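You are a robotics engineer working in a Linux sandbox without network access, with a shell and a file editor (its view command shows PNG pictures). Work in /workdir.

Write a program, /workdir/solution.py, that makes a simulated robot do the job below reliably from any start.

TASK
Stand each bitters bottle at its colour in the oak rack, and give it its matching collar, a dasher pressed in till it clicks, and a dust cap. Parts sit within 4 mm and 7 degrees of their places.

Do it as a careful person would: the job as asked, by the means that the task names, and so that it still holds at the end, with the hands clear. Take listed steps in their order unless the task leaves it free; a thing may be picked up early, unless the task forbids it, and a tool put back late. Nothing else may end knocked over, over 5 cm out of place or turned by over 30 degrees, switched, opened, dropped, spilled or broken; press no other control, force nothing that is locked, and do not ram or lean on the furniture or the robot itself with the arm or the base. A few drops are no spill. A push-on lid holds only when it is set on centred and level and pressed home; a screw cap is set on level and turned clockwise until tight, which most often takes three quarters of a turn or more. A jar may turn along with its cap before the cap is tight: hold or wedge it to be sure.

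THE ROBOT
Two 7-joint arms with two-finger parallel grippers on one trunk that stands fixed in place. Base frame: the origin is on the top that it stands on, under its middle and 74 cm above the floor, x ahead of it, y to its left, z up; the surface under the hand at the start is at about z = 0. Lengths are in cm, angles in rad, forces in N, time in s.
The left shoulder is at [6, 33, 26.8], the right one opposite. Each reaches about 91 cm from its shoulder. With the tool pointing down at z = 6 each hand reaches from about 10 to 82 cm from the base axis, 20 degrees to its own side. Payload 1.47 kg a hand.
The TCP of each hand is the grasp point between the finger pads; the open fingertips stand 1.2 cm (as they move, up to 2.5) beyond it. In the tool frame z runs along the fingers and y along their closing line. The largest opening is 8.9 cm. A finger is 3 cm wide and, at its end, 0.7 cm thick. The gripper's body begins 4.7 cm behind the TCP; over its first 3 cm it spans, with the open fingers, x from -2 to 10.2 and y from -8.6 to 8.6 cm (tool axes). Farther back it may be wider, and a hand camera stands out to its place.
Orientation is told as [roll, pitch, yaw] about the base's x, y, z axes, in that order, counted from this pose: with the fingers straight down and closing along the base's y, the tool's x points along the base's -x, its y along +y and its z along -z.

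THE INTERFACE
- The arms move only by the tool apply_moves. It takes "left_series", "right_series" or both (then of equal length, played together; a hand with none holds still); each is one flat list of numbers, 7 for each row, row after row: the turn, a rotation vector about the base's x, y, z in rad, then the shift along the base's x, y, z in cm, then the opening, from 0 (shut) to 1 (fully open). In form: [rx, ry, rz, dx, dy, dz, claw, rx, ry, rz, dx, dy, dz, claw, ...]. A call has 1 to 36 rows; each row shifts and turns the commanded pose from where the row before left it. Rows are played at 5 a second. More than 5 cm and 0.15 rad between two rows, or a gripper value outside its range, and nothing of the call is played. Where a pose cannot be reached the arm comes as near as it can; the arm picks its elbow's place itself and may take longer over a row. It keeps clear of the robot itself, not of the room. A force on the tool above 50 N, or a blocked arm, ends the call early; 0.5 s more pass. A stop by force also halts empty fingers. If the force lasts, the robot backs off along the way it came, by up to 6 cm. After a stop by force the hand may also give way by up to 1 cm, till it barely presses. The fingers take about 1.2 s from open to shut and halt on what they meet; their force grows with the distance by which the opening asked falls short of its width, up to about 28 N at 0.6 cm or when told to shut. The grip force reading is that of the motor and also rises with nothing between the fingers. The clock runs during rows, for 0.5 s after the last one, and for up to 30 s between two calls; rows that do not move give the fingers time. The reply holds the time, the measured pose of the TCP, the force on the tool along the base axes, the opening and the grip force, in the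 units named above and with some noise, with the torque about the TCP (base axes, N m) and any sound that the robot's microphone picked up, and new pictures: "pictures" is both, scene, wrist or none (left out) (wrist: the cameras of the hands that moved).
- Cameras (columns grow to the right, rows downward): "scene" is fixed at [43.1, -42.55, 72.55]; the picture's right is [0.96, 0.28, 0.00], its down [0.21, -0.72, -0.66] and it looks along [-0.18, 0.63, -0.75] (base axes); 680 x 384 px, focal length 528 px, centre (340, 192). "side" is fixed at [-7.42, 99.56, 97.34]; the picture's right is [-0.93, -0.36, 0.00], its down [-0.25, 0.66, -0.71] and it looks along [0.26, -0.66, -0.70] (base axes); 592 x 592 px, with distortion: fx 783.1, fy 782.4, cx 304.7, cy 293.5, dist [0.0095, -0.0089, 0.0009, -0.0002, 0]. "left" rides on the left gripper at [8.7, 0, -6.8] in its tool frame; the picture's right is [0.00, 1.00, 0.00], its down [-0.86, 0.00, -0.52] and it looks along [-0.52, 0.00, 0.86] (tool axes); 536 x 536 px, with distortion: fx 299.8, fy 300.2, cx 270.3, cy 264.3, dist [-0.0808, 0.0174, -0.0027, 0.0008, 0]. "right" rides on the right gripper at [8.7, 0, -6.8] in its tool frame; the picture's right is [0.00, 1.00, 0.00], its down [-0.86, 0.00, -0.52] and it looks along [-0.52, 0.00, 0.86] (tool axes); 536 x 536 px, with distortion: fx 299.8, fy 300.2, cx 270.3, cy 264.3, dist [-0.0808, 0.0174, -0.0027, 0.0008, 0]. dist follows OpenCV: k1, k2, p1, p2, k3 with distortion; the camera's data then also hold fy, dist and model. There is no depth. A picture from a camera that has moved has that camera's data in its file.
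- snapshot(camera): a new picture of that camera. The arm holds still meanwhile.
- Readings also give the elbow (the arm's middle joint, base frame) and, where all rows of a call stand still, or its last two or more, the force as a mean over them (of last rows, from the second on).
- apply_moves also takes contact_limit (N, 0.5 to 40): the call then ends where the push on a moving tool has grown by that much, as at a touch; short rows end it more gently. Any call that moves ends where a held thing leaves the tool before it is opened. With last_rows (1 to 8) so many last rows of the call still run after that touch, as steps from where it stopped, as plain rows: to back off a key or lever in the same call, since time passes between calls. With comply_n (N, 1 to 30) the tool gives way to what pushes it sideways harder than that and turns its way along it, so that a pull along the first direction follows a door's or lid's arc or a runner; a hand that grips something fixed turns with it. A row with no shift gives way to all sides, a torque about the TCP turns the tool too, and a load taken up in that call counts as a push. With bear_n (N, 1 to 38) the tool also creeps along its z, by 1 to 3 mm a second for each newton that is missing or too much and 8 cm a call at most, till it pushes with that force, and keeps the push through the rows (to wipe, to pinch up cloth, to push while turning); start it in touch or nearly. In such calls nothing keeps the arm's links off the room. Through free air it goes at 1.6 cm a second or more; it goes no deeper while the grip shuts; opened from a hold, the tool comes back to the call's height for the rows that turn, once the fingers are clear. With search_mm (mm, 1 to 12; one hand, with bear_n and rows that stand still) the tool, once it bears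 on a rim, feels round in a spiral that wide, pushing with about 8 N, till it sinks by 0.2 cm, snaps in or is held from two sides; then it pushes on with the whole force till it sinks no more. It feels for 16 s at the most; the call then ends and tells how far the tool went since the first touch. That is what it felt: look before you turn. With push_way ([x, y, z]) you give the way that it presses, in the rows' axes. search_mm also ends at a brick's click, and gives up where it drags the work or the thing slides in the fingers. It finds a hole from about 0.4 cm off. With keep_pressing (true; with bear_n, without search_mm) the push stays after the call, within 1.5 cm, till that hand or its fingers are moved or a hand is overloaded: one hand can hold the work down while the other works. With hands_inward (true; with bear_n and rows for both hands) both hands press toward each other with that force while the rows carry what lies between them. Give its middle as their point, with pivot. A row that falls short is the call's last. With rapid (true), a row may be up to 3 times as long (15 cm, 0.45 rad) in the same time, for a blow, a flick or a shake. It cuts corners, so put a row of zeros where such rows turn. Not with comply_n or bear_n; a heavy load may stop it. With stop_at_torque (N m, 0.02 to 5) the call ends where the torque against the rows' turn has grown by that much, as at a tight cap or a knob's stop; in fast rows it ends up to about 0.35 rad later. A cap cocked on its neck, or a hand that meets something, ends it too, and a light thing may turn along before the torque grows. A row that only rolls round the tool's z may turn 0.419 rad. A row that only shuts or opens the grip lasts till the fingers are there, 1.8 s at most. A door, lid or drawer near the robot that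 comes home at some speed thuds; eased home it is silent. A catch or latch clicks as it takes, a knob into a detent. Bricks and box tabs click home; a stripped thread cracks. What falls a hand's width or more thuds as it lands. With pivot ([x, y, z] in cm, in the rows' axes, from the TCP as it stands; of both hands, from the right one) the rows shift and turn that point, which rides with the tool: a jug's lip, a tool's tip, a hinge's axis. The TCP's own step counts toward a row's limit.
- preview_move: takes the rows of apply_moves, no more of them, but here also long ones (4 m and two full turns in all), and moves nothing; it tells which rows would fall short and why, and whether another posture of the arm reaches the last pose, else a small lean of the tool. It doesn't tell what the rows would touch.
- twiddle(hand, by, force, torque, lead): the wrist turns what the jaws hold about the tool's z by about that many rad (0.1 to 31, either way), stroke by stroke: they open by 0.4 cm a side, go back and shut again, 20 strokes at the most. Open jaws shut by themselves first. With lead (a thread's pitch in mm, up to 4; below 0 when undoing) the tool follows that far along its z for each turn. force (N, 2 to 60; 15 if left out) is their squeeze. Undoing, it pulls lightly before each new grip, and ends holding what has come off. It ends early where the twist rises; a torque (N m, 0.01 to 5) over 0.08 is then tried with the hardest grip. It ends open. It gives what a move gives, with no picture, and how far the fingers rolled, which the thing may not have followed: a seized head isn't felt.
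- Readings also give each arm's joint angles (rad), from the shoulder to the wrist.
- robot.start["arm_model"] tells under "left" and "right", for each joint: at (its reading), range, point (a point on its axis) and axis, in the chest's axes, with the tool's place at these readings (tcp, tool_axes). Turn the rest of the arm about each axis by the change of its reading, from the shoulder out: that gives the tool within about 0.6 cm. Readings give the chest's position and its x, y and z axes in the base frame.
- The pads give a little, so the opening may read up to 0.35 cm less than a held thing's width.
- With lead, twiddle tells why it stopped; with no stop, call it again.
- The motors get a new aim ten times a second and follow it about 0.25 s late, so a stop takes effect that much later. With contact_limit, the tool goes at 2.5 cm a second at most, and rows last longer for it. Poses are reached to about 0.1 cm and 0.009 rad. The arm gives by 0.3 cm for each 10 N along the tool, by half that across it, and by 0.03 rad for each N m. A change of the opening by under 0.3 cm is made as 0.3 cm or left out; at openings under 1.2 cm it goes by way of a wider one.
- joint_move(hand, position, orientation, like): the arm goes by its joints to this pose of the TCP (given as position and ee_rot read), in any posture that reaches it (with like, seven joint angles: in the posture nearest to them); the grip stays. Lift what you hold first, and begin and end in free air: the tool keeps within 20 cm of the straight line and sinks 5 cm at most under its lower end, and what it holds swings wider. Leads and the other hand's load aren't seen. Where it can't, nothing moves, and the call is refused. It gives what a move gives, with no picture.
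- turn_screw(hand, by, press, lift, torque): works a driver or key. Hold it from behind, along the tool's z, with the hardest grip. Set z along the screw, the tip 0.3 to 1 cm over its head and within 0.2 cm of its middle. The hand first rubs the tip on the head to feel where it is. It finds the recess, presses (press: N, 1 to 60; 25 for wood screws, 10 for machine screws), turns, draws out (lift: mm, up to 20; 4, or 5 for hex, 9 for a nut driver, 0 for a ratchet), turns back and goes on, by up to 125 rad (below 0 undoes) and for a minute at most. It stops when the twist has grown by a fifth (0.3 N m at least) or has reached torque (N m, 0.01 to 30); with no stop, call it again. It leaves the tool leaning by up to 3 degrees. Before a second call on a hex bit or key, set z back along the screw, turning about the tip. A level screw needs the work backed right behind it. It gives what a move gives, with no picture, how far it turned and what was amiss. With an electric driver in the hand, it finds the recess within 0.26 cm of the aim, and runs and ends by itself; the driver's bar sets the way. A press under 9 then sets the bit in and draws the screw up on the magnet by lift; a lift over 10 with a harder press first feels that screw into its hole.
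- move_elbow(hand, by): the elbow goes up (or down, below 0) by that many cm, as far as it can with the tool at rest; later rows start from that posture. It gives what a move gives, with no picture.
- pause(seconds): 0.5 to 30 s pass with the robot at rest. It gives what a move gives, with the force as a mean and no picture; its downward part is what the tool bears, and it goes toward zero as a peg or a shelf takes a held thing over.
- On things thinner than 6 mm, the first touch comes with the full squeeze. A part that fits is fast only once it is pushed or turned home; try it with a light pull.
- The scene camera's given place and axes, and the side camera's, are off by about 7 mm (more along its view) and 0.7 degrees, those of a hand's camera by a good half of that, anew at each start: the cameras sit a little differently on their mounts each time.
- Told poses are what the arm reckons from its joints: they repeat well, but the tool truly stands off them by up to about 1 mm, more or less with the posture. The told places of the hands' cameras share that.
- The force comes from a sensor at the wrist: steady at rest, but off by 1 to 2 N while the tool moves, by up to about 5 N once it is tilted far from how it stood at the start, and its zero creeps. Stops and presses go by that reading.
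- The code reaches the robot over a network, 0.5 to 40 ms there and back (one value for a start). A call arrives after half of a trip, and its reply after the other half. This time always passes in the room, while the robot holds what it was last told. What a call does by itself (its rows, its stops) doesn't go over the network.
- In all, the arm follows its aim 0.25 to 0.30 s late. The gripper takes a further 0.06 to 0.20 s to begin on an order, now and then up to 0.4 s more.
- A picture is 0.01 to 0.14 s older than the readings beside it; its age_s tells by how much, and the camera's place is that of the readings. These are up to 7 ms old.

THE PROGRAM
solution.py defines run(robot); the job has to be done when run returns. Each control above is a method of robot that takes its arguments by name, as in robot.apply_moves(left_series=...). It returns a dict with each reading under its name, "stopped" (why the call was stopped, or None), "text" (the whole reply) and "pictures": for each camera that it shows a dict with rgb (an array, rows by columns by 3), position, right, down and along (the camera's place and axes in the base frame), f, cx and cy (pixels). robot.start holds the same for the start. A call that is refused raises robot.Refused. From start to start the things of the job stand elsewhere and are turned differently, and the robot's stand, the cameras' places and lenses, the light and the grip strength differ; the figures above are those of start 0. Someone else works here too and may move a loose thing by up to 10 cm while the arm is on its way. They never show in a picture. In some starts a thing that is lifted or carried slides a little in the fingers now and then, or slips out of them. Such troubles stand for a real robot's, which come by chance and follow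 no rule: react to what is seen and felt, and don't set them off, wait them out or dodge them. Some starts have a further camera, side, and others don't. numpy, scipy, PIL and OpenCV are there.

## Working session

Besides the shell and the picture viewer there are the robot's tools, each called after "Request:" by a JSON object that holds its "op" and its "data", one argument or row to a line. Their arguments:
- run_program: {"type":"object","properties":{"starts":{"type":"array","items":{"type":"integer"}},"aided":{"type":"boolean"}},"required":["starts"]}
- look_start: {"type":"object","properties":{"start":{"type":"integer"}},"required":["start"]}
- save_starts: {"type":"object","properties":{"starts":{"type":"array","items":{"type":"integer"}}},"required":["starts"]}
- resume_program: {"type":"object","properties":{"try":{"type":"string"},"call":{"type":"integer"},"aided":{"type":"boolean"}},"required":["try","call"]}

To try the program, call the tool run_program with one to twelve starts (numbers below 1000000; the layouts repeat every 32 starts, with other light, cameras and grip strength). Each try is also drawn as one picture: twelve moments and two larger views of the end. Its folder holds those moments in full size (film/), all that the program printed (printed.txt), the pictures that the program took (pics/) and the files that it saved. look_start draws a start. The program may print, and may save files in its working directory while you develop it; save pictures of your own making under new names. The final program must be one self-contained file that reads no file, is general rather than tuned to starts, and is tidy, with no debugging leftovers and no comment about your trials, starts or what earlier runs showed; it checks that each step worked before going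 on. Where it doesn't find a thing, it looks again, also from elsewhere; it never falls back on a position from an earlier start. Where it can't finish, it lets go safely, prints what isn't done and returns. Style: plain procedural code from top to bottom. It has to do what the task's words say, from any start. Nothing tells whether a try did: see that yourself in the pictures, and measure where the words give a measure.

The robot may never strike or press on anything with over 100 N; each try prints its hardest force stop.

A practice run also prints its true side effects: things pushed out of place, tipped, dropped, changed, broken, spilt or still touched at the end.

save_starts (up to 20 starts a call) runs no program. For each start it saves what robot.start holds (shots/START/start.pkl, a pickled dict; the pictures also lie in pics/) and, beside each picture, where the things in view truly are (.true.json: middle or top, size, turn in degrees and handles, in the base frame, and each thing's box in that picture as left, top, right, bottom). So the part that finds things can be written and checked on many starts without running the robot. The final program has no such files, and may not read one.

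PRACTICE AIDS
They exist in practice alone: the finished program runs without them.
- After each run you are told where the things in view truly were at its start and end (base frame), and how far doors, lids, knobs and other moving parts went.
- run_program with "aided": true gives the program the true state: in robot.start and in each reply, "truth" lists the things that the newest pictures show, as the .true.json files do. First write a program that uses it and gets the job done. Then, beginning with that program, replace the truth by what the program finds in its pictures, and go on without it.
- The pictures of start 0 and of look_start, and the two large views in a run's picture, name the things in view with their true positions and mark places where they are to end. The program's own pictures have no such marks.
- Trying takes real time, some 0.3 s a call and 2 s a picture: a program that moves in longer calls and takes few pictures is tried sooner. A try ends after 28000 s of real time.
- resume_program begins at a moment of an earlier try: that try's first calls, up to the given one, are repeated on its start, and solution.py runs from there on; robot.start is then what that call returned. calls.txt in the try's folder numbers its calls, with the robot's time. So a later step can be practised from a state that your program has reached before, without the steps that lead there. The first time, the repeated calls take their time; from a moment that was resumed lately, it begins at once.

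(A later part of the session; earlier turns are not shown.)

```bash
cd /workdir/dev; cat src/30_camera.py src/35_shapes.py src/40_match.py
```

```text
# ---------------------------------------------------------------- the hand camera


def gripper_boxes(opening):
    """The gripper as boxes in the tool's axes, each by two corners; the pads come first."""
    half, tip = opening / 2, fingertip(opening)
    boxes = []
    for low, high in [((-1.5, half, tip - 3.9), (1.5, half + 0.75, tip)),
                      ((-0.8, half + 0.4, tip - 3.9), (0.8, half + 1.35, tip - 1.3)),
                      ((-1.6, half + 0.4, tip - 5.4), (1.6, half + 2.0, tip - 3.9)),
                      ((-0.8, half, tip - 7.0), (0.8, half + 3.7, tip - 5.2)),
                      ((-0.8, 0, tip - 9.0), (0.8, min(half + 5.1, 8.6), tip - 6.4))]:
        boxes += [(low, high), ((low[0], -high[1], low[2]), (high[0], -low[1], high[2]))]
    return np.array(boxes + [((-2.2, -5.3, -8.0), (2.2, 5.3, -4.7)), ((-3.8, -5.3, -16.0), (3.8, 5.3, -8.0)),
                             ((-4.3, -4.3, -26.0), (4.3, 4.3, -16.0)), ((-5.8, -1.8, -12.0), (-3.8, 1.8, -7.7)),
                             ((6.9, -1.7, -9.8), (10.7, 1.7, -5.8)), ((3.8, -1.0, -12.2), (7.5, 1.0, -8.5))])


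def fingertip(opening):
    """How far the fingertips stand beyond the TCP."""
    return np.sqrt(5.5 ** 2 - (opening / 2 - 0.9) ** 2) - 2.99


def mounted(view, error):
    """The true pose of a view's camera, given the six errors of its mount."""
    return view.tool @ pose_of(CAMERA_PLACE + error[:3], CAMERA_AXES @ turn(error[3:]))


def pixels(view, points):
    """Where points lie in a picture; those behind the camera come to lie far outside."""
    local = (points - view.camera[:3, 3]) @ view.camera[:3, :3]
    depth = np.maximum(local[..., 2], 1e-3)
    x, y = local[..., 0] / depth, local[..., 1] / depth
    k1, k2, p1, p2, k3 = view.dist
    square = np.minimum(x * x + y * y, 2.0)
    stretch = 1 + square * (k1 + square * (k2 + square * k3)) + 2 * p1 * y.clip(-1, 1) + 2 * p2 * x.clip(-1, 1)
    flat = np.stack([x * stretch + p2 * square, y * stretch + p1 * square], -1)
    return (flat * view.focal + view.centre).clip(-3000, 3000)


def sample(image, at):
    """An image's values at pixels; zero outside it."""
    flat = at.reshape(-1, 2).astype(np.float32)
    padded = np.resize(flat, (len(flat) // 1024 + 1, 1024, 2))
    values = cv2.remap(image, padded, None, cv2.INTER_LINEAR)
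    return values.reshape(-1, *image.shape[2:])[:len(flat)].reshape(at.shape[:-1] + image.shape[2:])


def paint_out(image, view, points, margin):
    """Clears what a convex body covers in a view, and so many pixels round it."""
    hull = cv2.convexHull(pixels(view, points).reshape(-1, 2).astype(np.int32))
    cv2.fillConvexPoly(image, hull, 0)
    cv2.polylines(image, [hull], True, 0, 2 * margin + 1)


def view_of(picture, place, opening):
    """A picture made ready: its colours freed of cast and exposure, and the gripper marked as hiding."""
    rgb = picture['rgb'].astype(np.float32)
    upper = rgb[:440:4, ::4].reshape(-1, 3)
    low = upper.min(1)
    pale = upper[(low > np.percentile(low, 70)) & (low > 0.65 * upper.max(1))]
    if len(pale) > 100:
        job.white = np.median(pale, axis=0)
    axes = Rotation.from_matrix(np.array([picture['right'], picture['down'], picture['along']]).T).as_matrix()
    view = Record(rgb=rgb / job.white, tool=pose_of(place, axes @ CAMERA_AXES.T), maps={},
                  focal=np.array([picture['f'], picture.get('fy', picture['f'])]),
                  centre=np.array([picture['cx'], picture['cy']]) - 0.5,
                  dist=np.array(picture.get('dist', np.zeros(5))), clear=np.ones(rgb.shape[:2], np.float32))
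    view.camera = mounted(view, job.mount)
    for low, high in gripper_boxes(opening)[:10]:
        paint_out(view.clear, view, carried(view.tool, grid(*zip(low, high))), 2)
    view.clear[int(0.92 * len(rgb)):] = 0
    view.clear[:3] = view.clear[:, :3] = view.clear[:, -3:] = 0
    return view


def photograph():
    play([job.aim], pictures='wrist')
    return view_of(job.reply['pictures'][job.hand], reading('position'), reading('grip_width'))


def matched_rays(views):
    """Pairs of sight lines that show the same spot: two view numbers and two directions in the cameras' axes."""
    sift, found, pairs = cv2.SIFT_create(1500, contrastThreshold=0.012), [], []
    for view in views:
        grey = (200 * view.rgb.mean(2)).clip(0, 255).astype(np.uint8)
        spots, marks = sift.detectAndCompute(grey, view.clear.astype(np.uint8))
        flat = (np.array([spot.pt for spot in spots]) - 0.25 - view.centre) / view.focal
        flat = cv2.undistortPoints(flat[:, None], np.eye(3), view.dist)[:, 0]
        found.append((unit(np.c_[flat, np.ones(len(flat))]), np.sqrt(marks / (marks.sum(1, keepdims=True) + 1))))
    for i, (rays, marks) in enumerate(found):
        for j, (other_rays, other_marks) in enumerate(found[:i]):
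            likeness = marks @ other_marks.T
            best = np.argmax(likeness, axis=1)
            second, first = (1 - np.partition(likeness, -2, axis=1)[:, -2:]).T
            pairs += [(i, j, *rays[k], *other_rays[best[k]]) for k in np.flatnonzero(first < 0.56 * second)]
    return np.array(pairs)


def crossings(error, views, pairs):
    """For pairs of sight lines: by how many pixels they miss, where they cross, and how far off that is."""
    cameras = np.array([mounted(view, error) for view in views])
    one, other = cameras[pairs[:, 0].astype(int)], cameras[pairs[:, 1].astype(int)]
    a = np.einsum('nij,nj->ni', one[:, :3, :3], pairs[:, 2:5])
    b = np.einsum('nij,nj->ni', other[:, :3, :3], pairs[:, 5:8])
    between, across = other[:, :3, 3] - one[:, :3, 3], np.cross(a, b)
    square = (across ** 2).sum(1) + 1e-12
    ranges = np.stack([(np.cross(between, ray) * across).sum(1) / square for ray in (b, a)], 1)
    miss = (between * unit(across)).sum(1) / (norm(ranges, axis=1) + 1e-9) * views[0].focal[0]
    return miss, one[:, :3, 3] + a * ranges[:, :1], ranges


def calibrate(views):
    """Finds how the camera sits on its mount: sight lines must meet, and those to the table at its height."""
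    pairs, error = matched_rays(views), np.zeros(6)
    miss, spots, ranges = crossings(error, views, pairs)
    pairs = pairs[(abs(miss) < 14) & (ranges.min(1) > 10) & (ranges.max(1) < 60) & (spots[:, 2] > -2.5)]

    def faults(error, on_table):
        miss, spots, _ = crossings(error, views, pairs)
        return np.r_[miss, 1.5 * spots[on_table, 2], error / [1, 1, 1, 0.02, 0.02, 0.02]]

    on_table = np.zeros(len(pairs), bool)
    for scale in (3, 0.6, 0.5):
        error = least_squares(faults, error, args=(on_table,), loss='cauchy', f_scale=scale).x
        miss, spots, _ = crossings(error, views, pairs)
        on_table = (abs(spots[:, 2]) < 0.5) & (abs(miss) < 1) & (scale < 1)
    job.mount = error
    for view in views:
        view.camera = mounted(view, error)
    return (abs(miss) < 1).sum() > 60


# ---------------------------------------------------------------- shapes


def circle(radius, middle, count):
    """Points round a level circle, with their directions."""
    angles = np.arange(count) * 2 * np.pi / count
    outward = np.c_[np.cos(angles), np.sin(angles), 0 * angles]
    return np.c_[middle + radius * outward, np.cross(UP, outward)]


def stroke(start, end, count):
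    """Points along a straight edge, with their directions."""
    step = np.subtract(end, start)
    return np.c_[start + np.outer((np.arange(count) + 0.5) / count, step), np.tile(unit(step), (count, 1))]


def rectangle(middle, size):
    corners = middle + np.array([[1, 1, 0], [-1, 1, 0], [-1, -1, 0], [1, -1, 0]]) * [size[0] / 2, size[1] / 2, 0]
    return np.vstack([stroke(a, b, int(1.5 * norm(b - a)) + 1) for a, b in zip(corners, np.roll(corners, 1, 0))])


def round_shape(section):
    corners = np.array([row[:2] for row in section], float)
    sides = list(zip(corners, np.roll(corners, -1, 0), [row[2] for row in section]))
    solid = np.zeros((800, 320), np.uint8)
    cv2.fillPoly(solid, [np.round((corners + [0, 5]) * 40).astype(np.int32)], 1)
    gap = (cv2.distanceTransform(1 - solid, cv2.DIST_L2, 5) - cv2.distanceTransform(solid, cv2.DIST_L2, 5)) / 40
    rims = [circle(a[0], a[1] * UP, int(8 + 14 * min(a[0], 2))) for a, _, marks in sides if 'r' in marks]
    paint = [circle(r, z * UP, 14)[:, :3] for a, b, marks in sides if 'p' in marks
             for r, z in (0.7 * a + 0.3 * b, 0.3 * a + 0.7 * b)]
    centre = (corners[:, 1].min() + corners[:, 1].max()) / 2
    return Record(corners=corners, nearness=np.maximum(FAR - gap, 0), edges=np.vstack(rims), paint=np.vstack(paint),
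                  walls=[(a, b) for a, b, marks in sides if 'w' in marks], middle=centre * UP,
                  radius=norm(corners - [0, centre], axis=1).max())


def block_shape(kind):
    size = BLOCKS[kind]
    edges = [rectangle(size[2] * UP, size)]
    if kind == 'rack':
        edges += [circle(2.22, hole, 30) for hole in RACK_HOLES] + [rectangle(at, (4.4, 1.8)) for at in RACK_LABELS]
    return Record(edges=np.vstack(edges), paint=np.zeros((0, 3)), walls=[], middle=size[2] / 2 * UP,
                  radius=norm(size) / 2)


SHAPES = {**{kind: round_shape(rows) for kind, rows in SECTIONS.items()}, **{kind: block_shape(kind) for kind in BLOCKS}}


def thing_at(kind, tone, pose, beside=()):
    """A thing of the room, with those beside it that may hide some of it."""
    return Record(kind=kind, tone=tone, pose=pose, beside=list(beside), score=0.0, views=[])


def twin(thing):
    return Record(**vars(thing))


def middle(thing):
    return carried(thing.pose, SHAPES[thing.kind].middle)


def flipped(thing):
    """The same round thing, taken the other way up."""
    over = pose_of(2 * SHAPES[thing.kind].middle, turn([np.pi, 0, 0]))
    return Record(**{**vars(thing), 'pose': thing.pose @ over})


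def own_gap(kind, local):
    """How far points, given in a shape's axes, are from it; below zero inside."""
    if kind in BLOCKS:
        beyond = abs(local - SHAPES[kind].middle) - BLOCKS[kind] / 2
        return norm(np.maximum(beyond, 0), axis=-1) + np.minimum(beyond.max(-1), 0)
    at = np.stack([np.hypot(local[..., 0], local[..., 1]), local[..., 2] + 5], -1)
    return FAR - sample(SHAPES[kind].nearness, 40 * at)


def gap_to(thing, points):
    return own_gap(thing.kind, carried(inv(thing.pose), points))


def neighbours(spot, things):
    return [thing for thing in things if gap_to(thing, spot) < (5 if thing.kind in BLOCKS else 2.5)]


def depth_of(kind, rise):
    """How far a round thing reaches below its origin when its axis rises by this angle."""
    return (SHAPES[kind].corners @ [np.cos(rise), -np.sin(rise)]).max()


def outline(thing, view):
    """What a view should show of a thing: edge points, their directions, and points that bear its colour."""
    shape, eye = SHAPES[thing.kind], carried(inv(thing.pose), view.camera[:3, 3])
    edges = [shape.edges]
    for (r0, z0), (r1, z1) in shape.walls:
        share = (r0 + (r1 - r0) / (z1 - z0) * (eye[2] - z0)) / (np.hypot(eye[0], eye[1]) + 1e-9)
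        for side in (-1, 1) if abs(share) < 0.95 else ():
            out = heading(np.arctan2(eye[1], eye[0]) + side * np.arccos(share))
            edges.append(stroke(r0 * out + z0 * UP, r1 * out + z1 * UP, int(3 + 2.5 * abs(z1 - z0))))

    def in_sight(points):
        rays = carried(thing.pose, points[:, None] + unit(eye - points)[:, None] * SIGHT[:, None])
        return np.min([gap_to(other, rays).min(1, initial=FAR) for other in [thing] + thing.beside], axis=0) > -0.06

    edges = np.vstack(edges)
    edges, paint = edges[in_sight(edges[:, :3])], shape.paint[in_sight(shape.paint)]
    return carried(thing.pose, edges[:, :3]), edges[:, 3:] @ thing.pose[:3, :3].T, carried(thing.pose, paint)


# ---------------------------------------------------------------- matching shapes to pictures


def toned(rgb, tone):
    """How much each pixel has of a colour, from 0 to 1."""
    hue, tolerance, dull, vivid, dark, bright = TONES[tone]
    h, s, v = cv2.split(cv2.cvtColor(rgb, cv2.COLOR_RGB2HSV))
    inside = [(tolerance - abs((h - hue + 180) % 360 - 180)) / 6, (s - dull) / 0.12, (vivid - s) / 0.12,
              (v - dark) / 0.15, (bright - v) / 0.15]
    return (np.min(inside, axis=0) + 0.5).clip(0, 1)


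def grain(rgb, faint):
    """The direction of edges as cosine and sine of twice their angle, fading out for edges below faint."""
    smooth = cv2.GaussianBlur(rgb, (0, 0), 0.7)
    dx, dy = cv2.Sobel(smooth, -1, 1, 0, scale=1 / 8), cv2.Sobel(smooth, -1, 0, 1, scale=1 / 8)
    xx, yy, xy = (dx * dx).mean(2), (dy * dy).mean(2), (dx * dy).mean(2)
    return np.dstack([yy - xx, -2 * xy]) / (xx + yy + faint ** 2)[..., None]


def layer(view, name):
    """A view's map of edges, of how busy it is, or of a colour outside the rack's label; made once."""
    if name not in view.maps:
        if name == 'edges':
            view.maps[name] = grain(view.rgb, 0.025)
        elif name == 'busy':
            view.maps[name] = cv2.GaussianBlur(norm(grain(view.rgb, 0.05), axis=2), (0, 0), 3)
        else:
            view.maps[name] = toned(view.rgb, name)
            if name in job.holes:
                label = RACK_LABELS[job.holes[name]] + grid([-2.35, 2.35], [-1.05, 1.05], [0])
                paint_out(view.maps[name], view, carried(job.blocks['rack'].pose, label), 1)
    return view.maps[name]


def doubled(way):
    x, y = np.moveaxis(unit(way), -1, 0)
    return np.stack([x * x - y * y, 2 * x * y], -1)


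def in_view(view, spot, known):
    around = spot + grid([-0.7, 0.7], [-0.7, 0.7], [0])
    ray = spot + np.outer(np.arange(1, 15, 0.7), unit(view.camera[:3, 3] - spot))
    return sample(view.clear, pixels(view, around)).mean() > 0.7 and all(gap_to(thing, ray).min() > 0 for thing in known)


def showing(views, spot, count, known=()):
    """The nearest views that have a spot in sight, past the known things."""
    good = [view for view in views if in_view(view, spot, known)]
    return sorted(good, key=lambda view: norm(view.camera[:3, 3] - spot))[:count]


def agreement(thing, views, shifts=np.zeros((1, 3))):
    """How well the views show a thing, from 0 to 1, for each of some shifts of it."""
    def moved(view, points):
        at = pixels(view, points)
        return at + np.einsum('mk,knd->mnd', shifts, pixels(view, points + 0.1 * np.eye(3)[:, None]) - at) * 10

    scores = []
    for view in views:
        points, ways, paint = outline(thing, view)
        at, spots = moved(view, points), moved(view, paint)
        along = doubled(pixels(view, points + 0.02 * ways) - pixels(view, points))
        seen, bare = sample(view.clear, at), sample(view.clear, spots)
        score = ((sample(layer(view, 'edges'), at) * along).sum(2) * seen).sum(1) / np.maximum(seen.sum(1) + 3, 28)
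        if len(paint) > 3:
            halo = circle(SHAPES[thing.kind].radius + 0.6, 0, 12)[:, :3] @ view.camera[:3, :3].T + middle(thing)
            colour = (sample(layer(view, thing.tone), spots) * bare).sum(1) / (bare.sum(1) + 0.5)
            colour *= 1 - sample(layer(view, thing.tone), moved(view, halo)).mean(1) ** 2
            weight = 0.25 if thing.kind == 'dasher' else 0.5
            score = (1 - weight) * score + weight * colour
        scores.append(score)
    best = np.sort(scores, axis=0)[len(scores) // 3:]
    return best.mean(0) if len(scores) else np.zeros(len(shifts))


def refine(thing, views, give, axes=np.eye(3), home=None):
    """Draws a thing's outline onto the edges in the views. It gives so much from home along and about these axes."""
    start = thing.pose if home is None else home
    centre = carried(start, SHAPES[thing.kind].middle)
    change = np.r_[(middle(thing) - centre) @ axes, 0, 0, 0]
    for reach in (0.3, 0.2, 0.12, 0.08, 0.08):
        normal, pull = np.diag(1 / np.square(give)), -change / np.square(give)
        for view in views:
            points, ways, _ = outline(thing, view)
            at = pixels(view, points)
            across = unit(pixels(view, points + 0.02 * ways) - at) @ [[0, 1], [-1, 0]]
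            span = max(1.5, reach * view.focal[0] / norm(view.camera[:3, 3] - centre))
            steps = np.arange(-int(4 * span) - 4, int(4 * span) + 5) / 4
            probes = at[:, None] + across[:, None] * steps[:, None]
            colours = sample(view.rgb, probes)
            contrast, steps = norm(colours[:, 8:] - colours[:, :-8], axis=2), steps[4:-4]
            peak = np.argmax(contrast * np.exp(-0.4 * (steps / span) ** 2), axis=1)
            good = (peak > 0) & (peak < len(steps) - 1) & (sample(view.clear, probes).min(1) > 0.5)
            trust = good * np.minimum(contrast.max(1) / 0.25, 1) ** 2 / (1 + (2.5 * steps[peak] / span) ** 2)
            moves = [way + 0 * points for way in axes.T] + [np.cross(way, points - centre) for way in axes.T]
            slopes = np.array([((pixels(view, points + 0.01 * move) - at) * across).sum(1) * 100 for move in moves])
            normal += 0.3 * (slopes * trust) @ slopes.T
            pull += 0.3 * (slopes * trust) @ steps[peak]
        change += np.linalg.solve(normal, pull)
        spin = turn(axes @ change[3:])
        thing.pose = pose_of(centre + axes @ change[:3] + spin @ (start[:3, 3] - centre), spin @ start[:3, :3])
    thing.score = float(agreement(thing, views)[0])
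    return thing


def slide(thing, views, reach, step=0.1, ways=np.eye(3)[:2]):
    """Moves a thing along some directions to where the views show it best."""
    steps = np.arange(-round(reach / step), round(reach / step) + 1) * step
    shifts = grid(*[steps] * len(ways)) @ ways
    scores = agreement(thing, views, shifts)
    best = np.argmax(scores - 0.02 * norm(shifts, axis=1))
    thing.pose, thing.score = shifted(thing.pose, shifts[best]), float(scores[best])
    return thing


def locate(thing, views, give, reach, ways, axes=np.eye(3)):
    """A thing as the views show it near its pose: right there, unless it plainly lies farther along these ways."""
    near = refine(twin(thing), views, give, axes)
    far = refine(slide(twin(thing), views, reach, ways=ways), views, give, axes, thing.pose)
    return far if far.score > near.score + 0.07 else near


def upright(thing):
    return abs(thing.pose[2, 2]) > 0.98


def sharpen(thing, views):
    """Refines a thing at rest: one that stands can only shift, one that lies can also turn and rock."""
    return refine(thing, views, STANDING if upright(thing) else LYING)


def right_way(cap, views):
    """How surely a cap's open end is where its pose has it: above zero if so. The bore looks darker than its rim."""
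    votes = 0
    for sign, end in ((1, cap.pose), (-1, flipped(cap).pose)):
        bore, rim = (carried(end, circle(radius, 0, 10)[:, :3]) for radius in (0.15, 0.62))
        for view in views:
            ray = view.camera[:3, 3] - end[:3, 3]
            facing = -unit(ray) @ end[:3, 2]
            sight = bore[:, None] + unit(ray) * SIGHT[:, None]
            if facing > 0.25 and sample(view.clear, pixels(view, rim)).min() > 0.9 and all(
                    gap_to(other, sight).min() > 0 for other in cap.beside):
                dark, light = (np.median(sample(view.rgb, pixels(view, points))) for points in (bore, rim))
                votes += sign * np.clip((0.75 - dark / light) * 5, -1, 1) * min(1, facing * 30 / norm(ray))
    return votes


def righted(thing, views):
    """A cap with its open end where the views show it; any other thing as it is."""
    if thing.kind == 'cap' and right_way(thing, views) < 0:
        return sharpen(slide(flipped(thing), views, 0.2), views)
    return thing


def supports(kind, spot):
    """The heights of what a thing near this spot may rest on."""
    rack, board = (gap_to(job.blocks[block], np.array([spot[0], spot[1], 0.9])) for block in BLOCKS)
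    floors = [(0, min(rack, board) > -0.85), (BLOCKS['board'][2], board < 0.6), (BLOCKS['rack'][2], rack < 0.6),
              (SEATS['bottle'], kind == 'bottle' and rack < 0)]
    return [height for height, near in floors if near]


def settle(kind, tone, spot, views, reach, known):
    """The way of resting near a spot in which the views show a thing best."""
    views, trials = showing(views, spot, 6, known), []
    beside = neighbours(spot, known)
    for rise in RESTS[kind]:
        sweep = np.pi if (kind, rise) in (('collar', 0), ('cap', 0)) else 2 * np.pi
        bearings = [0] if abs(rise) > 1.5 else np.arange(0, sweep, np.pi / (32 if kind == 'bottle' else 8))
        for floor in supports(kind, spot):
            for bearing in bearings:
                axes = axes_along(heading(bearing, rise))
                x, y, _ = spot - axes @ SHAPES[kind].middle
                trial = thing_at(kind, tone, pose_of([x, y, floor + depth_of(kind, rise)], axes), beside)
                trials.append(slide(trial, views, reach, 0.2))
        if abs(rise) > 1.5 and max(trial.score for trial in trials) > (0.62 if kind == 'bottle' else 0.75):
            break
    best = sorted(trials, key=lambda trial: -trial.score)[:3]
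    return righted(max((sharpen(trial, views) for trial in best), key=lambda trial: trial.score), views)
```

```bash
cd /workdir/dev; cat src/45_find.py src/50_plan.py
```

```text
# ---------------------------------------------------------------- finding things on the table


def overhead(views, name, z, hiding=()):
    """A map of the level z, by x and y: the median of what the views show there, where two or more do."""
    points = grid(MAP_X, MAP_Y, [z]).reshape(len(MAP_X), len(MAP_Y), 3)
    layers, count = [], 0
    for view in views:
        at = pixels(view, points)
        seen = sample(view.clear, at)[..., None] > 0.9
        for block in hiding:
            eye, top = view.camera[:3, 3], BLOCKS[block.kind][2] - 0.05
            if z < top:
                seen &= gap_to(block, points + (eye - points) * (top - z) / (eye[2] - z))[..., None] > 0
        values = sample(view.rgb if name == 'rgb' else layer(view, name), at)
        layers.append(np.where(seen, values.reshape(*seen.shape[:2], -1), np.float32(99)))
        count = count + seen
    ranked = np.sort(layers, axis=0)
    low, high = (np.take_along_axis(ranked, rank[None], 0)[0] for rank in (np.maximum(count - 1, 0) // 2, count // 2))
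    return np.where(count > 1, (low + high) / 2, np.float32(0)).squeeze()


def find_block(kind, views):
    """The rack or the board, by its edges and the colour of its top, at any turn."""
    size, edges = BLOCKS[kind], SHAPES[kind].edges
    picture = overhead(views, 'rgb', size[2])
    layers = np.dstack([cv2.GaussianBlur(grain(picture, 0.012), (0, 0), 0.7),
                        toned(picture, 'oak' if kind == 'rack' else 'pale')])
    rim = int(size[0] * 0.6 / CELL)
    layers = cv2.copyMakeBorder(layers, rim, rim, rim, rim, cv2.BORDER_CONSTANT)
    top, best = grid(np.arange(-0.46, 0.47, 0.02), np.arange(-0.4, 0.41, 0.05), [1]) * size, (-1,)
    for bearing in np.arange(0, 2 * np.pi if kind == 'rack' else np.pi, 0.03):
        axes, pattern = yawed(bearing), np.zeros((2 * rim + 1, 2 * rim + 1, 3), np.float32)
        rows, columns = np.round((edges[:, :3] @ axes.T)[:, :2] / CELL + rim).astype(int).T
        pattern[rows, columns, :2] = doubled((edges[:, 3:] @ axes.T)[:, 1::-1]) / len(edges)
        rows, columns = np.round((top @ axes.T)[:, :2] / CELL + rim).astype(int).T
        pattern[rows, columns, 2] = 0.5 / len(top)
        _, score, _, (column, row) = cv2.minMaxLoc(cv2.matchTemplate(layers, pattern, cv2.TM_CCORR))
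        best = max(best, (score, MAP_X[row], MAP_Y[column], bearing))
    return refine(thing_at(kind, 'oak', pose_of([best[1], best[2], 0], yawed(best[3]))), views, FLAT)


def rack_colours(views):
    """The number of the rack's hole for each colour, read from the labels."""
    patch, votes = grid(np.arange(-1.8, 1.9, 0.3), [-0.6, 0, 0.6], [0]), 0
    for view in views:
        at = pixels(view, carried(job.blocks['rack'].pose, RACK_LABELS[:, None] + patch))
        votes += np.array([(toned(sample(view.rgb, at), colour) * sample(view.clear, at)).mean(1) for colour in COLOURS])
    return dict(zip(COLOURS, linear_sum_assignment(votes, maximize=True)[1]))


def peaks(views, name, heights, blur, known, count):
    """The spots where the views agree most on a colour or on being busy, away from known things."""
    maps = np.array([cv2.GaussianBlur(level, (0, 0), blur / CELL) - cv2.GaussianBlur(level, (0, 0), (2 + blur) / CELL)
                     for level in (overhead(views, name, z, job.blocks.values()) for z in heights)])
    points = np.moveaxis(grid(MAP_X, MAP_Y, heights).reshape(len(MAP_X), len(MAP_Y), -1, 3), 2, 0)
    x, y, z = np.moveaxis(points, -1, 0)
    maps[(column_gap(x, y, z) < 1) | (x > job.sheet + 3) | (y < job.fence - 2)] = 0
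    for thing in known:
        maps[gap_to(thing, points) < (0.3 if thing.kind in BLOCKS else min(2 * blur, 1.2))] = 0
    spots = []
    while len(spots) < count and maps.max() > 0.08:
        spots.append(points[np.unravel_index(np.argmax(maps), maps.shape)])
        maps[norm((points - spots[-1])[..., :2], axis=-1) < 2.6 * blur + 0.4] = 0
    return spots


def overlaps(thing, others):
    """Whether a thing takes the place of one of the others, or lies right over a part."""
    core = carried(thing.pose, 0.7 * SHAPES[thing.kind].edges[:, :3] + 0.3 * SHAPES[thing.kind].middle)
    return any((gap_to(other, core) < 0).mean() > 0.2
               or other.kind not in BLOCKS and apart(middle(other), middle(thing)) < 1.3 for other in others)


def find_loose(kind, tone, count, views, known):
    """Up to count things of one kind and colour that are not among the known ones."""
    name, heights, blur, reach = SEARCHES[kind]
    found = []
    for spot in peaks(views, name or tone, heights, blur, known, count + 9):
        if not any(gap_to(other, spot) < 0 for other in found if other.score > SURE[kind]):
            found.append(settle(kind, tone, spot, views, reach, known + found))
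        kept = []
        for thing in sorted(found, key=lambda thing: -thing.score):
            doubted = any(other.kind == kind and apart(middle(other), middle(thing)) < 2 for other in job.doubted)
            if thing.score > (SURE if doubted else LIKELY)[kind] and not overlaps(thing, known + kept):
                kept.append(thing)
        found = kept[:count]
        if len(found) == count and found[-1].score > SURE[kind] + 0.06:
            break
    return found


def find_standing_dashers(views):
    found = []
    for hole in carried(job.blocks['board'].pose, BOARD_HOLES):
        near = showing(views, hole + UP, 5)
        dasher = thing_at('dasher', 'cork', pose_of(hole, np.eye(3)), [job.blocks['board']])
        found.append(sharpen(slide(dasher, near, 0.4, 0.2), near))
    return [dasher for dasher in found if dasher.score > 0.33]


# ---------------------------------------------------------------- planning ways and holds


@lru_cache(None)
def skin(opening, boxes=16):
    """Points on the first so many boxes of the gripper; a fourth number tells how much room each needs besides."""
    points = []
    for number, (low, high) in enumerate(gripper_boxes(opening)[:boxes]):
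        step, room = (0.5, 0) if number < 4 else (1.0, 0.2) if number < 10 else (1.5, 0.6)
        box = grid(*[np.linspace(a, b, int(np.ceil((b - a) / step)) + 1) for a, b in zip(low, high)])
        box = box[((box == low) | (box == high)).any(1)]
        points.append(np.c_[box, np.full(len(box), room)])
    return np.vstack(points)


def laden(hold):
    """Points on the gripper and on the part that it holds."""
    rings = np.vstack([circle(r, z * UP, 10)[:, :3] for r, z in SHAPES[hold.part.kind].corners])
    return np.vstack([skin(hold.size), np.c_[carried(hold.grip, rings), np.zeros(len(rings))]])


def everything(but=None):
    things = [*job.blocks.values(), *job.loose, *(part for stack in job.stacks.values() for part in stack)]
    return [thing for thing in things if thing is not but]


def spread_out(poses, points):
    """The x, y and z of points of the gripper, for each of some poses of the tool."""
    poses = np.array(poses)
    return np.moveaxis(points[:, :3] @ poses[:, :3, :3].transpose(0, 2, 1) + poses[:, None, :3, 3], -1, 0)


def column_gap(x, y, z):
    bulge = np.clip((z - 18) / 6, 0, 1)
    return np.min([np.hypot(x - px, y - py) - radius - wider * bulge for px, py, radius, wider in COLUMNS], axis=0)


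def room_at(poses, body, things):
    """For each pose of the tool, the least gap between points of the gripper and the room."""
    x, y, z = points = spread_out(poses, body)
    sheet, next_door = (job.sheet + 0.575 * z - x) * 0.867, np.maximum(y - job.fence, z - TALLEST)
    gaps = np.min([z, sheet, next_door, column_gap(x, y, z)], axis=0)
    for thing in things:
        (cx, cy, cz), reach = middle(thing), SHAPES[thing.kind].radius + FAR
        near = (abs(x - cx) < reach) & (abs(y - cy) < reach) & (z < cz + min(reach, 8.5))
        if near.any():
            gaps[near] = np.minimum(gaps[near], gap_to(thing, points[:, near].T))
    return np.minimum((gaps - body[:, 3]).min(1), FAR)


def cramp(tools):
    """For poses of the tool, the cost of being near a column; infinite where the robot would shun it."""
    palm = np.array([[0, 0, -3], [0, 2.7, -6], [0, -2.7, -6]])
    gaps = [column_gap(*spread_out(tools, points)).min(1) - needed
            for points, needed in ((skin(3.0, 14)[len(skin(3.0, 4))::5], 1.0), (palm, 5.7))]
    spare = np.min(gaps, axis=0)
    return np.where(spare > 0, np.maximum(0, 1.5 - spare) ** 2, np.inf)


def strain(pose):
    """How awkward a pose is for the arm: zero when easy, infinite when plainly out of reach."""
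    bearing, _, _, lean_x, lean_y, spin = round_base(pose)
    along = pose[:3, 2]
    outward = unit(heading(bearing) - (heading(bearing) @ along) * along)
    wrist = pose[:3, 3] - 24.7 * along - 7.6 * outward - job.base - 26.8 * UP
    span, free = norm(wrist), norm([wrist[0], wrist[1], max(0, wrist[2])])
    if free < 11.5 or span > 63.5 or abs(spin - np.pi) > np.pi - 0.35:
        return np.inf
    return (0.25 * max(0, 18 - free) + 0.15 * max(0, span - 58) + 0.6 * max(0, abs(spin - np.pi) - 2)
            + 0.5 * abs(lean_x) + 0.8 * np.hypot(lean_x, lean_y))


def whim():
    """A chance cost that grows with each miss, so that a failed plan isn't simply made again."""
    return job.misses * job.dice.random() / 2


def raised(pose, height, body):
    """A pose lifted to a height, and taken out from a column that would be in the way there."""
    x, y, _, _ = min(COLUMNS, key=lambda column: apart(column, pose[:3, 3]))
    rise, out = max(0, height - pose[2, 3]), unit([pose[0, 3] - x, pose[1, 3] - y, 0])
    poses = [shifted(pose, rise * (UP + slope * out)) for slope in (0, 0.15, 0.3, 0.5)]
    return poses[np.argmax(np.minimum(column_gap(*spread_out(poses, body)).min(1), 4.5))]


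def route(start, end, body, things):
    """Ways from one pose to another that pass clear of the things: up, across and down. None if there are none."""
    def gaps_along(ways):
        return room_at([way(t) for way in ways for t in np.linspace(0, 1, int(1.5 * length(way)) + 8)], body, things)

    bearing, _, _, _, _, spin = (round_base(start) + round_base(end)) / 2
    aside = pose_of(job.base + 33 * heading(bearing) + 27 * UP, yawed(bearing - spin) @ DOWNWARD)
    lowest = TALLEST - 1 - min((body[:, :3] @ pose[2, :3]).min() for pose in (start, end))
    for height, stops in [(height, []) for height in np.arange(lowest, 34, 2.5)] + [(22, [aside]), (28, [aside])]:
        corners = [raised(start, height, body), *stops, raised(end, height, body)]
        across = [arc(a, b) for a, b in zip(corners, corners[1:])]
        gaps = gaps_along(across)
        if gaps.min() > 1.5 or (height > 20 and gaps.min() > min(gaps[0], gaps[-1], 1.0) - 0.1):
            slopes = [gaps_along([line(low, high)]) for low, high in ((start, corners[0]), (end, corners[-1]))
                      if apart(low[:3, 3], high[:3, 3]) > 0]
            if all(gaps.min() > min(gaps[0], 0.8) - 0.15 for gaps in slopes):
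                return [line(start, corners[0]), *across, line(corners[-1], end)]
    return None


def backed(pose, distance):
    return shifted(pose, -distance * pose[:3, 2])


def tool_axes(closing, along):
    return np.array([np.cross(closing, along), closing, along]).T


def stances(part):
    """The ways for the jaws to stand round a part: the tool's axes, the width, and the line that the pads touch."""
    axis, found = part.pose[:3, 2], []
    level = job.blocks['board'].pose[:3, 0] if upright(part) else unit(np.cross(axis, UP))
    for size, low, high in GRIPS[part.kind]:
        for roll, slant in grid(np.arange(24) * np.pi / 12, np.arange(-12, 12) * np.pi / 12):
            closing = turn(roll * axis) @ level
            found.append((tool_axes(closing, turn(slant * closing) @ -axis), size, np.linspace(low, high, 12)))
    if part.kind in ('collar', 'cap') and not upright(part):
        centre = SHAPES[part.kind].middle[2]
        for side, slant in grid([-1, 1], np.arange(-4, 5) * np.pi / 12):
            along = turn(slant * axis) @ np.cross(axis, level)
            found.append((tool_axes(side * axis, along * np.sign(-along[2])), 2 * centre, np.full(12, centre)))
    return [(axes, size, touch) for axes, size, touch in found if axes[2, 2] < -0.45 and abs(axes[2, 1]) < 0.55]


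def holds(part, pose):
    """The holds on a part in a pose that leave the fingers room. A grip is that pose in the tool's axes."""
    body, found = thing_at(part.kind, part.tone, pose), []
    others = [thing for thing in everything(but=part)
              if norm(middle(thing) - middle(part)) < SHAPES[thing.kind].radius + 9]
    aside, depth = grid(np.arange(-5, 6) * 0.35, [-0.2, 0.05, 0.22, 0.4, 0.7, 1.0]).T[..., None]
    for axes, size, touch in stances(body):
        centre, axis, spread = carried(pose, touch.mean() * UP), pose[:3, 2] @ axes, touch - touch.mean()
        places = centre - aside * axes[:, 0] + (depth - fingertip(size)) * axes[:, 2]
        tools, slant = np.array([pose_of(place, axes) for place in places]), np.arccos(-axis[2].clip(-1, 1))
        on_pad = (abs(spread * axis[0] + aside) < 1.42) & (spread * axis[2] < depth)
        cover = on_pad.mean(1) * (np.ptp(touch) or np.minimum(depth[:, 0] + 0.2, 1.8 - abs(aside[:, 0])))
        costs = (strain(tools[len(tools) // 2]) + cramp(tools) + 0.4 * abs(aside[:, 0]) + (size > 3) + whim()
                 + 1.2 * np.maximum(0, 1.3 - cover) + 0.3 * slant + 2 * np.clip(slant - 0.85, 0, 0.5))
        usable = (cover > 0.5) & np.isfinite(costs)
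        if usable.any():
            tools, costs = tools[usable], costs[usable]
            fingers = skin(size + 0.5, 4)[:, :3] @ axes.T + tools[:, None, :3, 3]
            shut = gap_to(body, fingers).min(1) > 0.1
            costs += sum(0.6 * np.maximum(0, 1.8 - gap_to(other, fingers).min(1))
                         for other in others if other.kind not in BLOCKS)
            for spare, dearer in ((1.4, 0), (0.6, 0.5)):
                gaps = np.minimum(room_at(tools, skin(size + spare, 4), others), room_at(tools, skin(size, 4), others))
                found += [Record(part=part, tool=tool, grip=inv(tool) @ pose, size=size, opening=size + spare,
                                 stance=axes.tobytes(), cost=cost + dearer + 2.5 * max(0, 0.3 - gap))
                          for tool, cost, gap, good in zip(tools, costs, gaps, shut) if good and gap > 0.1]
    return found


def seat_poses(seat):
    """The poses in which a part may go onto its seat, each with a cost."""
    return [(0, pose_of(seat, yawed(spin))) for spin in np.arange(24) * np.pi / 12]


def free_spot(part):
    spots = grid(np.arange(20, 39, 2), np.arange(job.fence + 12, 30, 2), [1])
    rings = spots[:, None] + np.vstack([circle(radius, 0, 16)[:, :3] for radius in (2.5, 5, 7.5)])
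    crowding = sum((gap_to(thing, rings) < 1) @ np.repeat([9, 3, 1], 16) for thing in everything(but=part))
    return spots[np.argmin(crowding + 0.3 * norm(spots - OPEN_SPOT, axis=1))]


def resting_poses(part):
    """The poses in which a part may be put down on a free spot, or a dasher in a free hole, each with a cost."""
    spot, poses = free_spot(part), []
    for cost, rise in enumerate(LAY_DOWN[part.kind]):
        for bearing, roll in grid(np.arange(1 if rise > 1.5 else 8) * np.pi / 4, np.arange(24) * np.pi / 12):
            axes = axes_along(heading(bearing, rise)) @ yawed(roll)
            x, y, _ = spot - axes @ SHAPES[part.kind].middle
            facing_away = 1 - axes[:, 2] @ unit(spot - job.base)
            poses.append((0.5 * (cost + facing_away), pose_of([x, y, depth_of(part.kind, rise)], axes)))
    for hole in carried(job.blocks['board'].pose, BOARD_HOLES) if part.kind == 'dasher' else ():
        if all(gap_to(thing, hole + 0.5 * UP) > 2 for thing in job.loose if thing is not part):
            poses += seat_poses(hole)
    return poses


def endings(hold, goals, room):
    """The poses of the tool that bring a held part to a goal and leave the gripper so much room, best first."""
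    tools, spin = [(cost, pose @ inv(hold.grip)) for cost, pose in goals], round_base(hold.tool)[5]
    tools = [(cost + strain(tool) + 0.1 * abs(round_base(tool)[5] - spin), tool)
             for cost, tool in tools if tool[2, 2] < -0.2 and abs(tool[2, 1]) < 0.3]
    tools = sorted([entry for entry in tools if entry[0] < np.inf], key=lambda entry: entry[0])[:24]
    if not tools:
        return []
    poses, others = [shifted(tool, SLACK[hold.part.kind] * UP) for _, tool in tools], everything(but=hold.part)
    gaps = np.minimum(room_at(poses, skin(hold.size), others), room_at(poses, skin(hold.opening), others))
    order = np.argsort([cost for cost, _ in tools] + np.maximum(0, 0.6 - gaps))
    return [tools[k][1] for k in order if gaps[k] > room]


def plan_move(part, goals, lift):
    """A hold on a part with which it can be taken to a goal, arriving so high above it. None if there is none."""
    poses = [part.pose] + ([flipped(part).pose] if part.kind == 'collar' and not upright(part) else [])
    tries, asked, others = Counter(), 0, everything(but=part)
    for hold in sorted((hold for pose in poses for hold in holds(part, pose)), key=lambda hold: hold.cost):
        tries[hold.stance] += 1
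        if tries[hold.stance] > 20 or asked > 60:
            continue
        approach = [backed(hold.tool, distance) for distance in (HOVER, 2.5, 1, 0)]
        ends = room_at(approach, skin(hold.opening), others).min() > 0.1 and endings(hold, goals, 0.1)
        if not ends:
            continue
        tries[hold.stance], asked = 99, asked + 1
        hold.there = route(job.aim, approach[0], skin(hold.opening), everything())
        if not hold.there or not in_reach(hold.there + [line(approach[0], backed(hold.tool, -0.3))]):
            continue
        for end in ends[:4]:
            back = route(hold.tool, shifted(end, lift * UP), laden(hold), others)
            if back and in_reach([*hold.there, line(approach[0], hold.tool), *back[:-1],
                                  line(back[-1](0), shifted(end, -2 * UP))]):
                hold.up = back[0](1)[:3, 3] - hold.tool[:3, 3]
                return hold
    return None


def freedom(points, things):
    """How well a part with these points lies in the open."""
    return (sum(min(gap_to(thing, points).min(), 1.8) for thing in things)
            + min(column_gap(*points.T).min(), 7) - 0.15 * apart(points.mean(0), OPEN_SPOT))


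def shoves(part):
    """Poses of the shut fingertips that push a part clear from behind or roll it under their length, with the way."""
    rim, others = carried(part.pose, SHAPES[part.kind].edges[:, :3]), everything(but=part)
    axis, centre, moves, found = part.pose[:3, 2], middle(part) * [1, 1, 0], [], []
    for bearing in np.arctan2(axis[1], axis[0]) + np.arange(8) * np.pi / 4:
        ahead = heading(bearing)
        behind = centre + (((rim - centre) @ ahead).min() - 1.9) * ahead
        moves.append((behind + (rim[:, 2].min() + 0.3) * UP, bearing, 5.0, 4.5, np.arange(4) * np.pi / 2))
        if not upright(part) and abs(ahead @ axis) < 0.1:
            moves.append((centre - 0.75 * ahead + (rim[:, 2].max() - 0.45) * UP, bearing, 3.0, 1.5, [0, np.pi]))
    for spot, bearing, travel, shift, spins in moves:
        ahead = heading(bearing)
        track = [rim + 0.1 * UP + share * shift * ahead for share in (0, 0.5, 1)]
        gain = np.array([freedom(points, others) for points in track]) @ [-1, 0.5, 0.5]
        gaps = [min(gap_to(block, points).min() for block in job.blocks.values()) for points in track]
        if gain <= 0 or min(gaps) < min(gaps[0], 0.1) - 0.03:
            continue
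        for spin, lean, aside in grid(spins, np.arange(-8, 9) * 0.14, np.arange(-2, 3) * 0.4):
            axes = yawed(bearing) @ turn([lean, 0, 0]) @ yawed(spin) @ DOWNWARD
            lowest = np.r_[-np.sign(axes[2, :2].round(2)) * [1.5, 0.75], fingertip(0)]
            tool = pose_of(spot + aside * np.cross(ahead, UP) - axes @ lowest, axes)
            poses = [backed(tool, HOVER), *(shifted(tool, share * travel * ahead) for share in (0, 0.3, 0.6, 1))]
            cost = strain(tool) + cramp(poses).max() + 2 * abs(aside) - 2 * gain + whim()
            if cost < np.inf and room_at(poses, skin(0), others).min() > 0.05:
                found.append(Record(part=part, tool=tool, way=travel * ahead, cost=cost))
    return found
```

```bash
cd /workdir/dev; cat src/60_look.py
```

```text
# ---------------------------------------------------------------- getting about and looking


def go_to(pose, speed=1.0, onward=()):
    """Takes the hand and its load over the things to a pose, if it could go onward from there. Tells if it is there."""
    ways = route(job.aim, pose, laden(job.load) if job.load else skin(reading('grip_width')), everything())
    if not ways or not in_reach(ways + [line(a, b) for a, b in zip([pose, *onward], onward)]):
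        return False
    return follow(ways, speed)


def unwind(swung=0.7):
    """Brings the arm back to its usual posture, high over the table, if its elbow or wrist has swung so far."""
    joints, (x, y, z, _, yaw) = reading('joint angles'), READY
    if max(abs(joints[2]), abs(joints[4])) < swung:
        return
    if not go_to(station(*READY)):
        glide(raised(job.aim, z, skin(OPENING)))
    try:
        job.reply = job.robot.joint_move(hand=job.hand, position=[x, y, z], orientation=[0, 0, yaw], like=POSTURE)
    except job.robot.Refused:
        return
    job.aim = told_pose()


def visit(pose):
    """Goes to a pose, if need be by way of the arm's usual posture. Tells whether the hand is there."""
    if go_to(pose):
        return True
    unwind(0)
    return go_to(pose)


def look_over():
    """Pictures of the whole table, each time from somewhat different places. The first ones calibrate the camera."""
    unwind()
    aside = min(job.looks, 1) * np.array([*(3 * heading(2.4 * job.looks))[:2], 2, -0.1, 0])
    views = [photograph() for place in SURVEY if visit(station(*(place + aside)))]
    job.looks += 1
    job.calibrated = job.calibrated or calibrate(views)
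    return views


def look_round(spot, distance, count, past=(), along=np.zeros(3)):
    """Pictures of a spot from several sides and past some things, with the fingertips about so far from it."""
    unwind(1.2)
    body, options, views, sides = skin(reading('grip_width')), [], [], []
    for pitch, yaw in grid([-0.45, -0.2, 0.1, 0.4], np.arange(16) * np.pi / 8):
        tool = backed(station(*spot, pitch, yaw), distance + 1.5)
        side = unit(carried(tool, CAMERA_PLACE) - spot)
        sight = spot + np.sign(side @ along) * along + np.outer(np.arange(1, 12, 0.5), side)
        hidden = any(gap_to(thing, sight).min() < 0.2 for thing in past)
        options.append((strain(tool) + cramp([tool])[0] + 6 * hidden - 2 * abs(side @ along), side, tool))
    options = [option for option in options if option[0] < np.inf and room_at(option[2:], body, everything()) > 1.5]
    for _ in range(min(15, len(options))):
        options.sort(key=lambda option: option[0] + sum(4 * max(0, option[1] @ side - 0.2) for side in sides))
        _, side, tool = options.pop(0)
        if len(views) < count and go_to(tool):
            views.append(photograph())
            sides.append(side)
    return views


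def having_in_sight(thing, views):
    """The views that should show a loose thing, past the other things."""
    others = everything(but=thing)
    thing.beside = neighbours(middle(thing), others)
    return showing(views, middle(thing), 6, [other for other in others if other.kind != 'cap'])


def still_there(thing, views):
    """Whether a loose thing is about where it was, as far as the views can tell."""
    views = having_in_sight(thing, views)
    if len(views) < 2 or thing.kind == 'cup':
        return True
    before = middle(thing)
    sharpen(slide(thing, views, 0.4), views)
    if apart(before, middle(thing)) > 0.25:
        thing.views = []
    return thing.score > LIKELY[thing.kind]


def forget(thing):
    job.loose = [other for other in job.loose if other is not thing]


def of_sort(things, sort):
    """The things of a kind and colour."""
    return [thing for thing in things if (thing.kind, thing.tone) == sort]


def take_stock(views, stock):
    """Strikes off the loose things that the views no longer show, and finds those of the stock that are missing."""
    job.loose = [thing for thing in job.loose if still_there(thing, views)]
    for (kind, tone), count in stock.items():
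        count -= len(of_sort(everything(), (kind, tone)))
        if kind == 'dasher' and count > 0:
            standing = [dasher for dasher in find_standing_dashers(views) if not overlaps(dasher, job.loose)]
            job.loose += standing[:count]
            count -= len(standing)
        if count > 0:
            job.loose += find_loose(kind, tone, count, views, everything())


def restack(colour, spot):
    for part in job.stacks[colour]:
        part.pose = pose_of([spot[0], spot[1], SEATS[part.kind]], np.eye(3))


def survey():
    """Looks over the whole table and brings all that is known about it up to date."""
    views = look_over()
    for kind in BLOCKS:
        before, found = job.blocks.get(kind), find_block(kind, views)
        if before is None or found.score > 1.5 * agreement(before, views)[0]:
            job.blocks[kind] = found
            for colour in [colour for colour in COLOURS if job.stacks[colour] and kind == 'rack']:
                restack(colour, carried(found.pose @ inv(before.pose), job.stacks[colour][0].pose[:3, 3]))
    if not job.holes:
        job.sheet, job.fence = job.blocks['rack'].pose[:2, 3] + BOUNDS
    if not any(job.stacks.values()):
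        job.holes = rack_colours(views)
    take_stock(views, {**PARTS, **CUPS})


def look_for(spot):
    """Searches round a spot for the parts that are missing."""
    views = look_round(np.array([spot[0], spot[1], 2.0]), 17, 4)
    if len(views) > 1:
        take_stock(views, PARTS)


def loose_parts(sort):
    """The loose parts of a sort. While none is known, the table is searched: as a whole, then corner by corner."""
    if not of_sort(job.loose, sort):
        survey()
    for spot in CORNERS:
        if not of_sort(job.loose, sort):
            look_for(spot)
    return of_sort(job.loose, sort)


def examine(part):
    """Looks closely at a part, unless it plainly stands the right way up. Tells whether it is there."""
    if part.views or (part.pose[2, 2] > 0.98 and part.score > SURE[part.kind]):
        return True
    others = everything(but=part)
    part.views = views = look_round(middle(part), 5, 3, others, part.pose[:3, 2] * (part.kind == 'cap'))
    if not views:
        return part.score > SURE[part.kind]
    part.beside = neighbours(middle(part), others)
    same = righted(sharpen(slide(twin(part), views, 0.4), views), views)
    other = settle(part.kind, part.tone, middle(part), views, 1.8 if part.kind == 'bottle' else 0.6, others)
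    best = other if other.score > same.score + 0.04 else same
    part.pose, part.score = best.pose, best.score
    return part.score > LIKELY[part.kind] + 0.07 * (job.round == 0)


def doubt(part):
    """Strikes off a part that isn't there after all. At its spot, only a sure match counts from now on."""
    forget(part)
    job.doubted.append(part)


def check_stock():
    """Examines the loose parts, and searches again if one was mistaken, so that none lies unknown in the way."""
    for _ in range(2):
        mistaken = [part for part in job.loose if part.kind != 'cup' and not examine(part)]
        if not mistaken:
            return
        for part in mistaken:
            doubt(part)
        survey()
```

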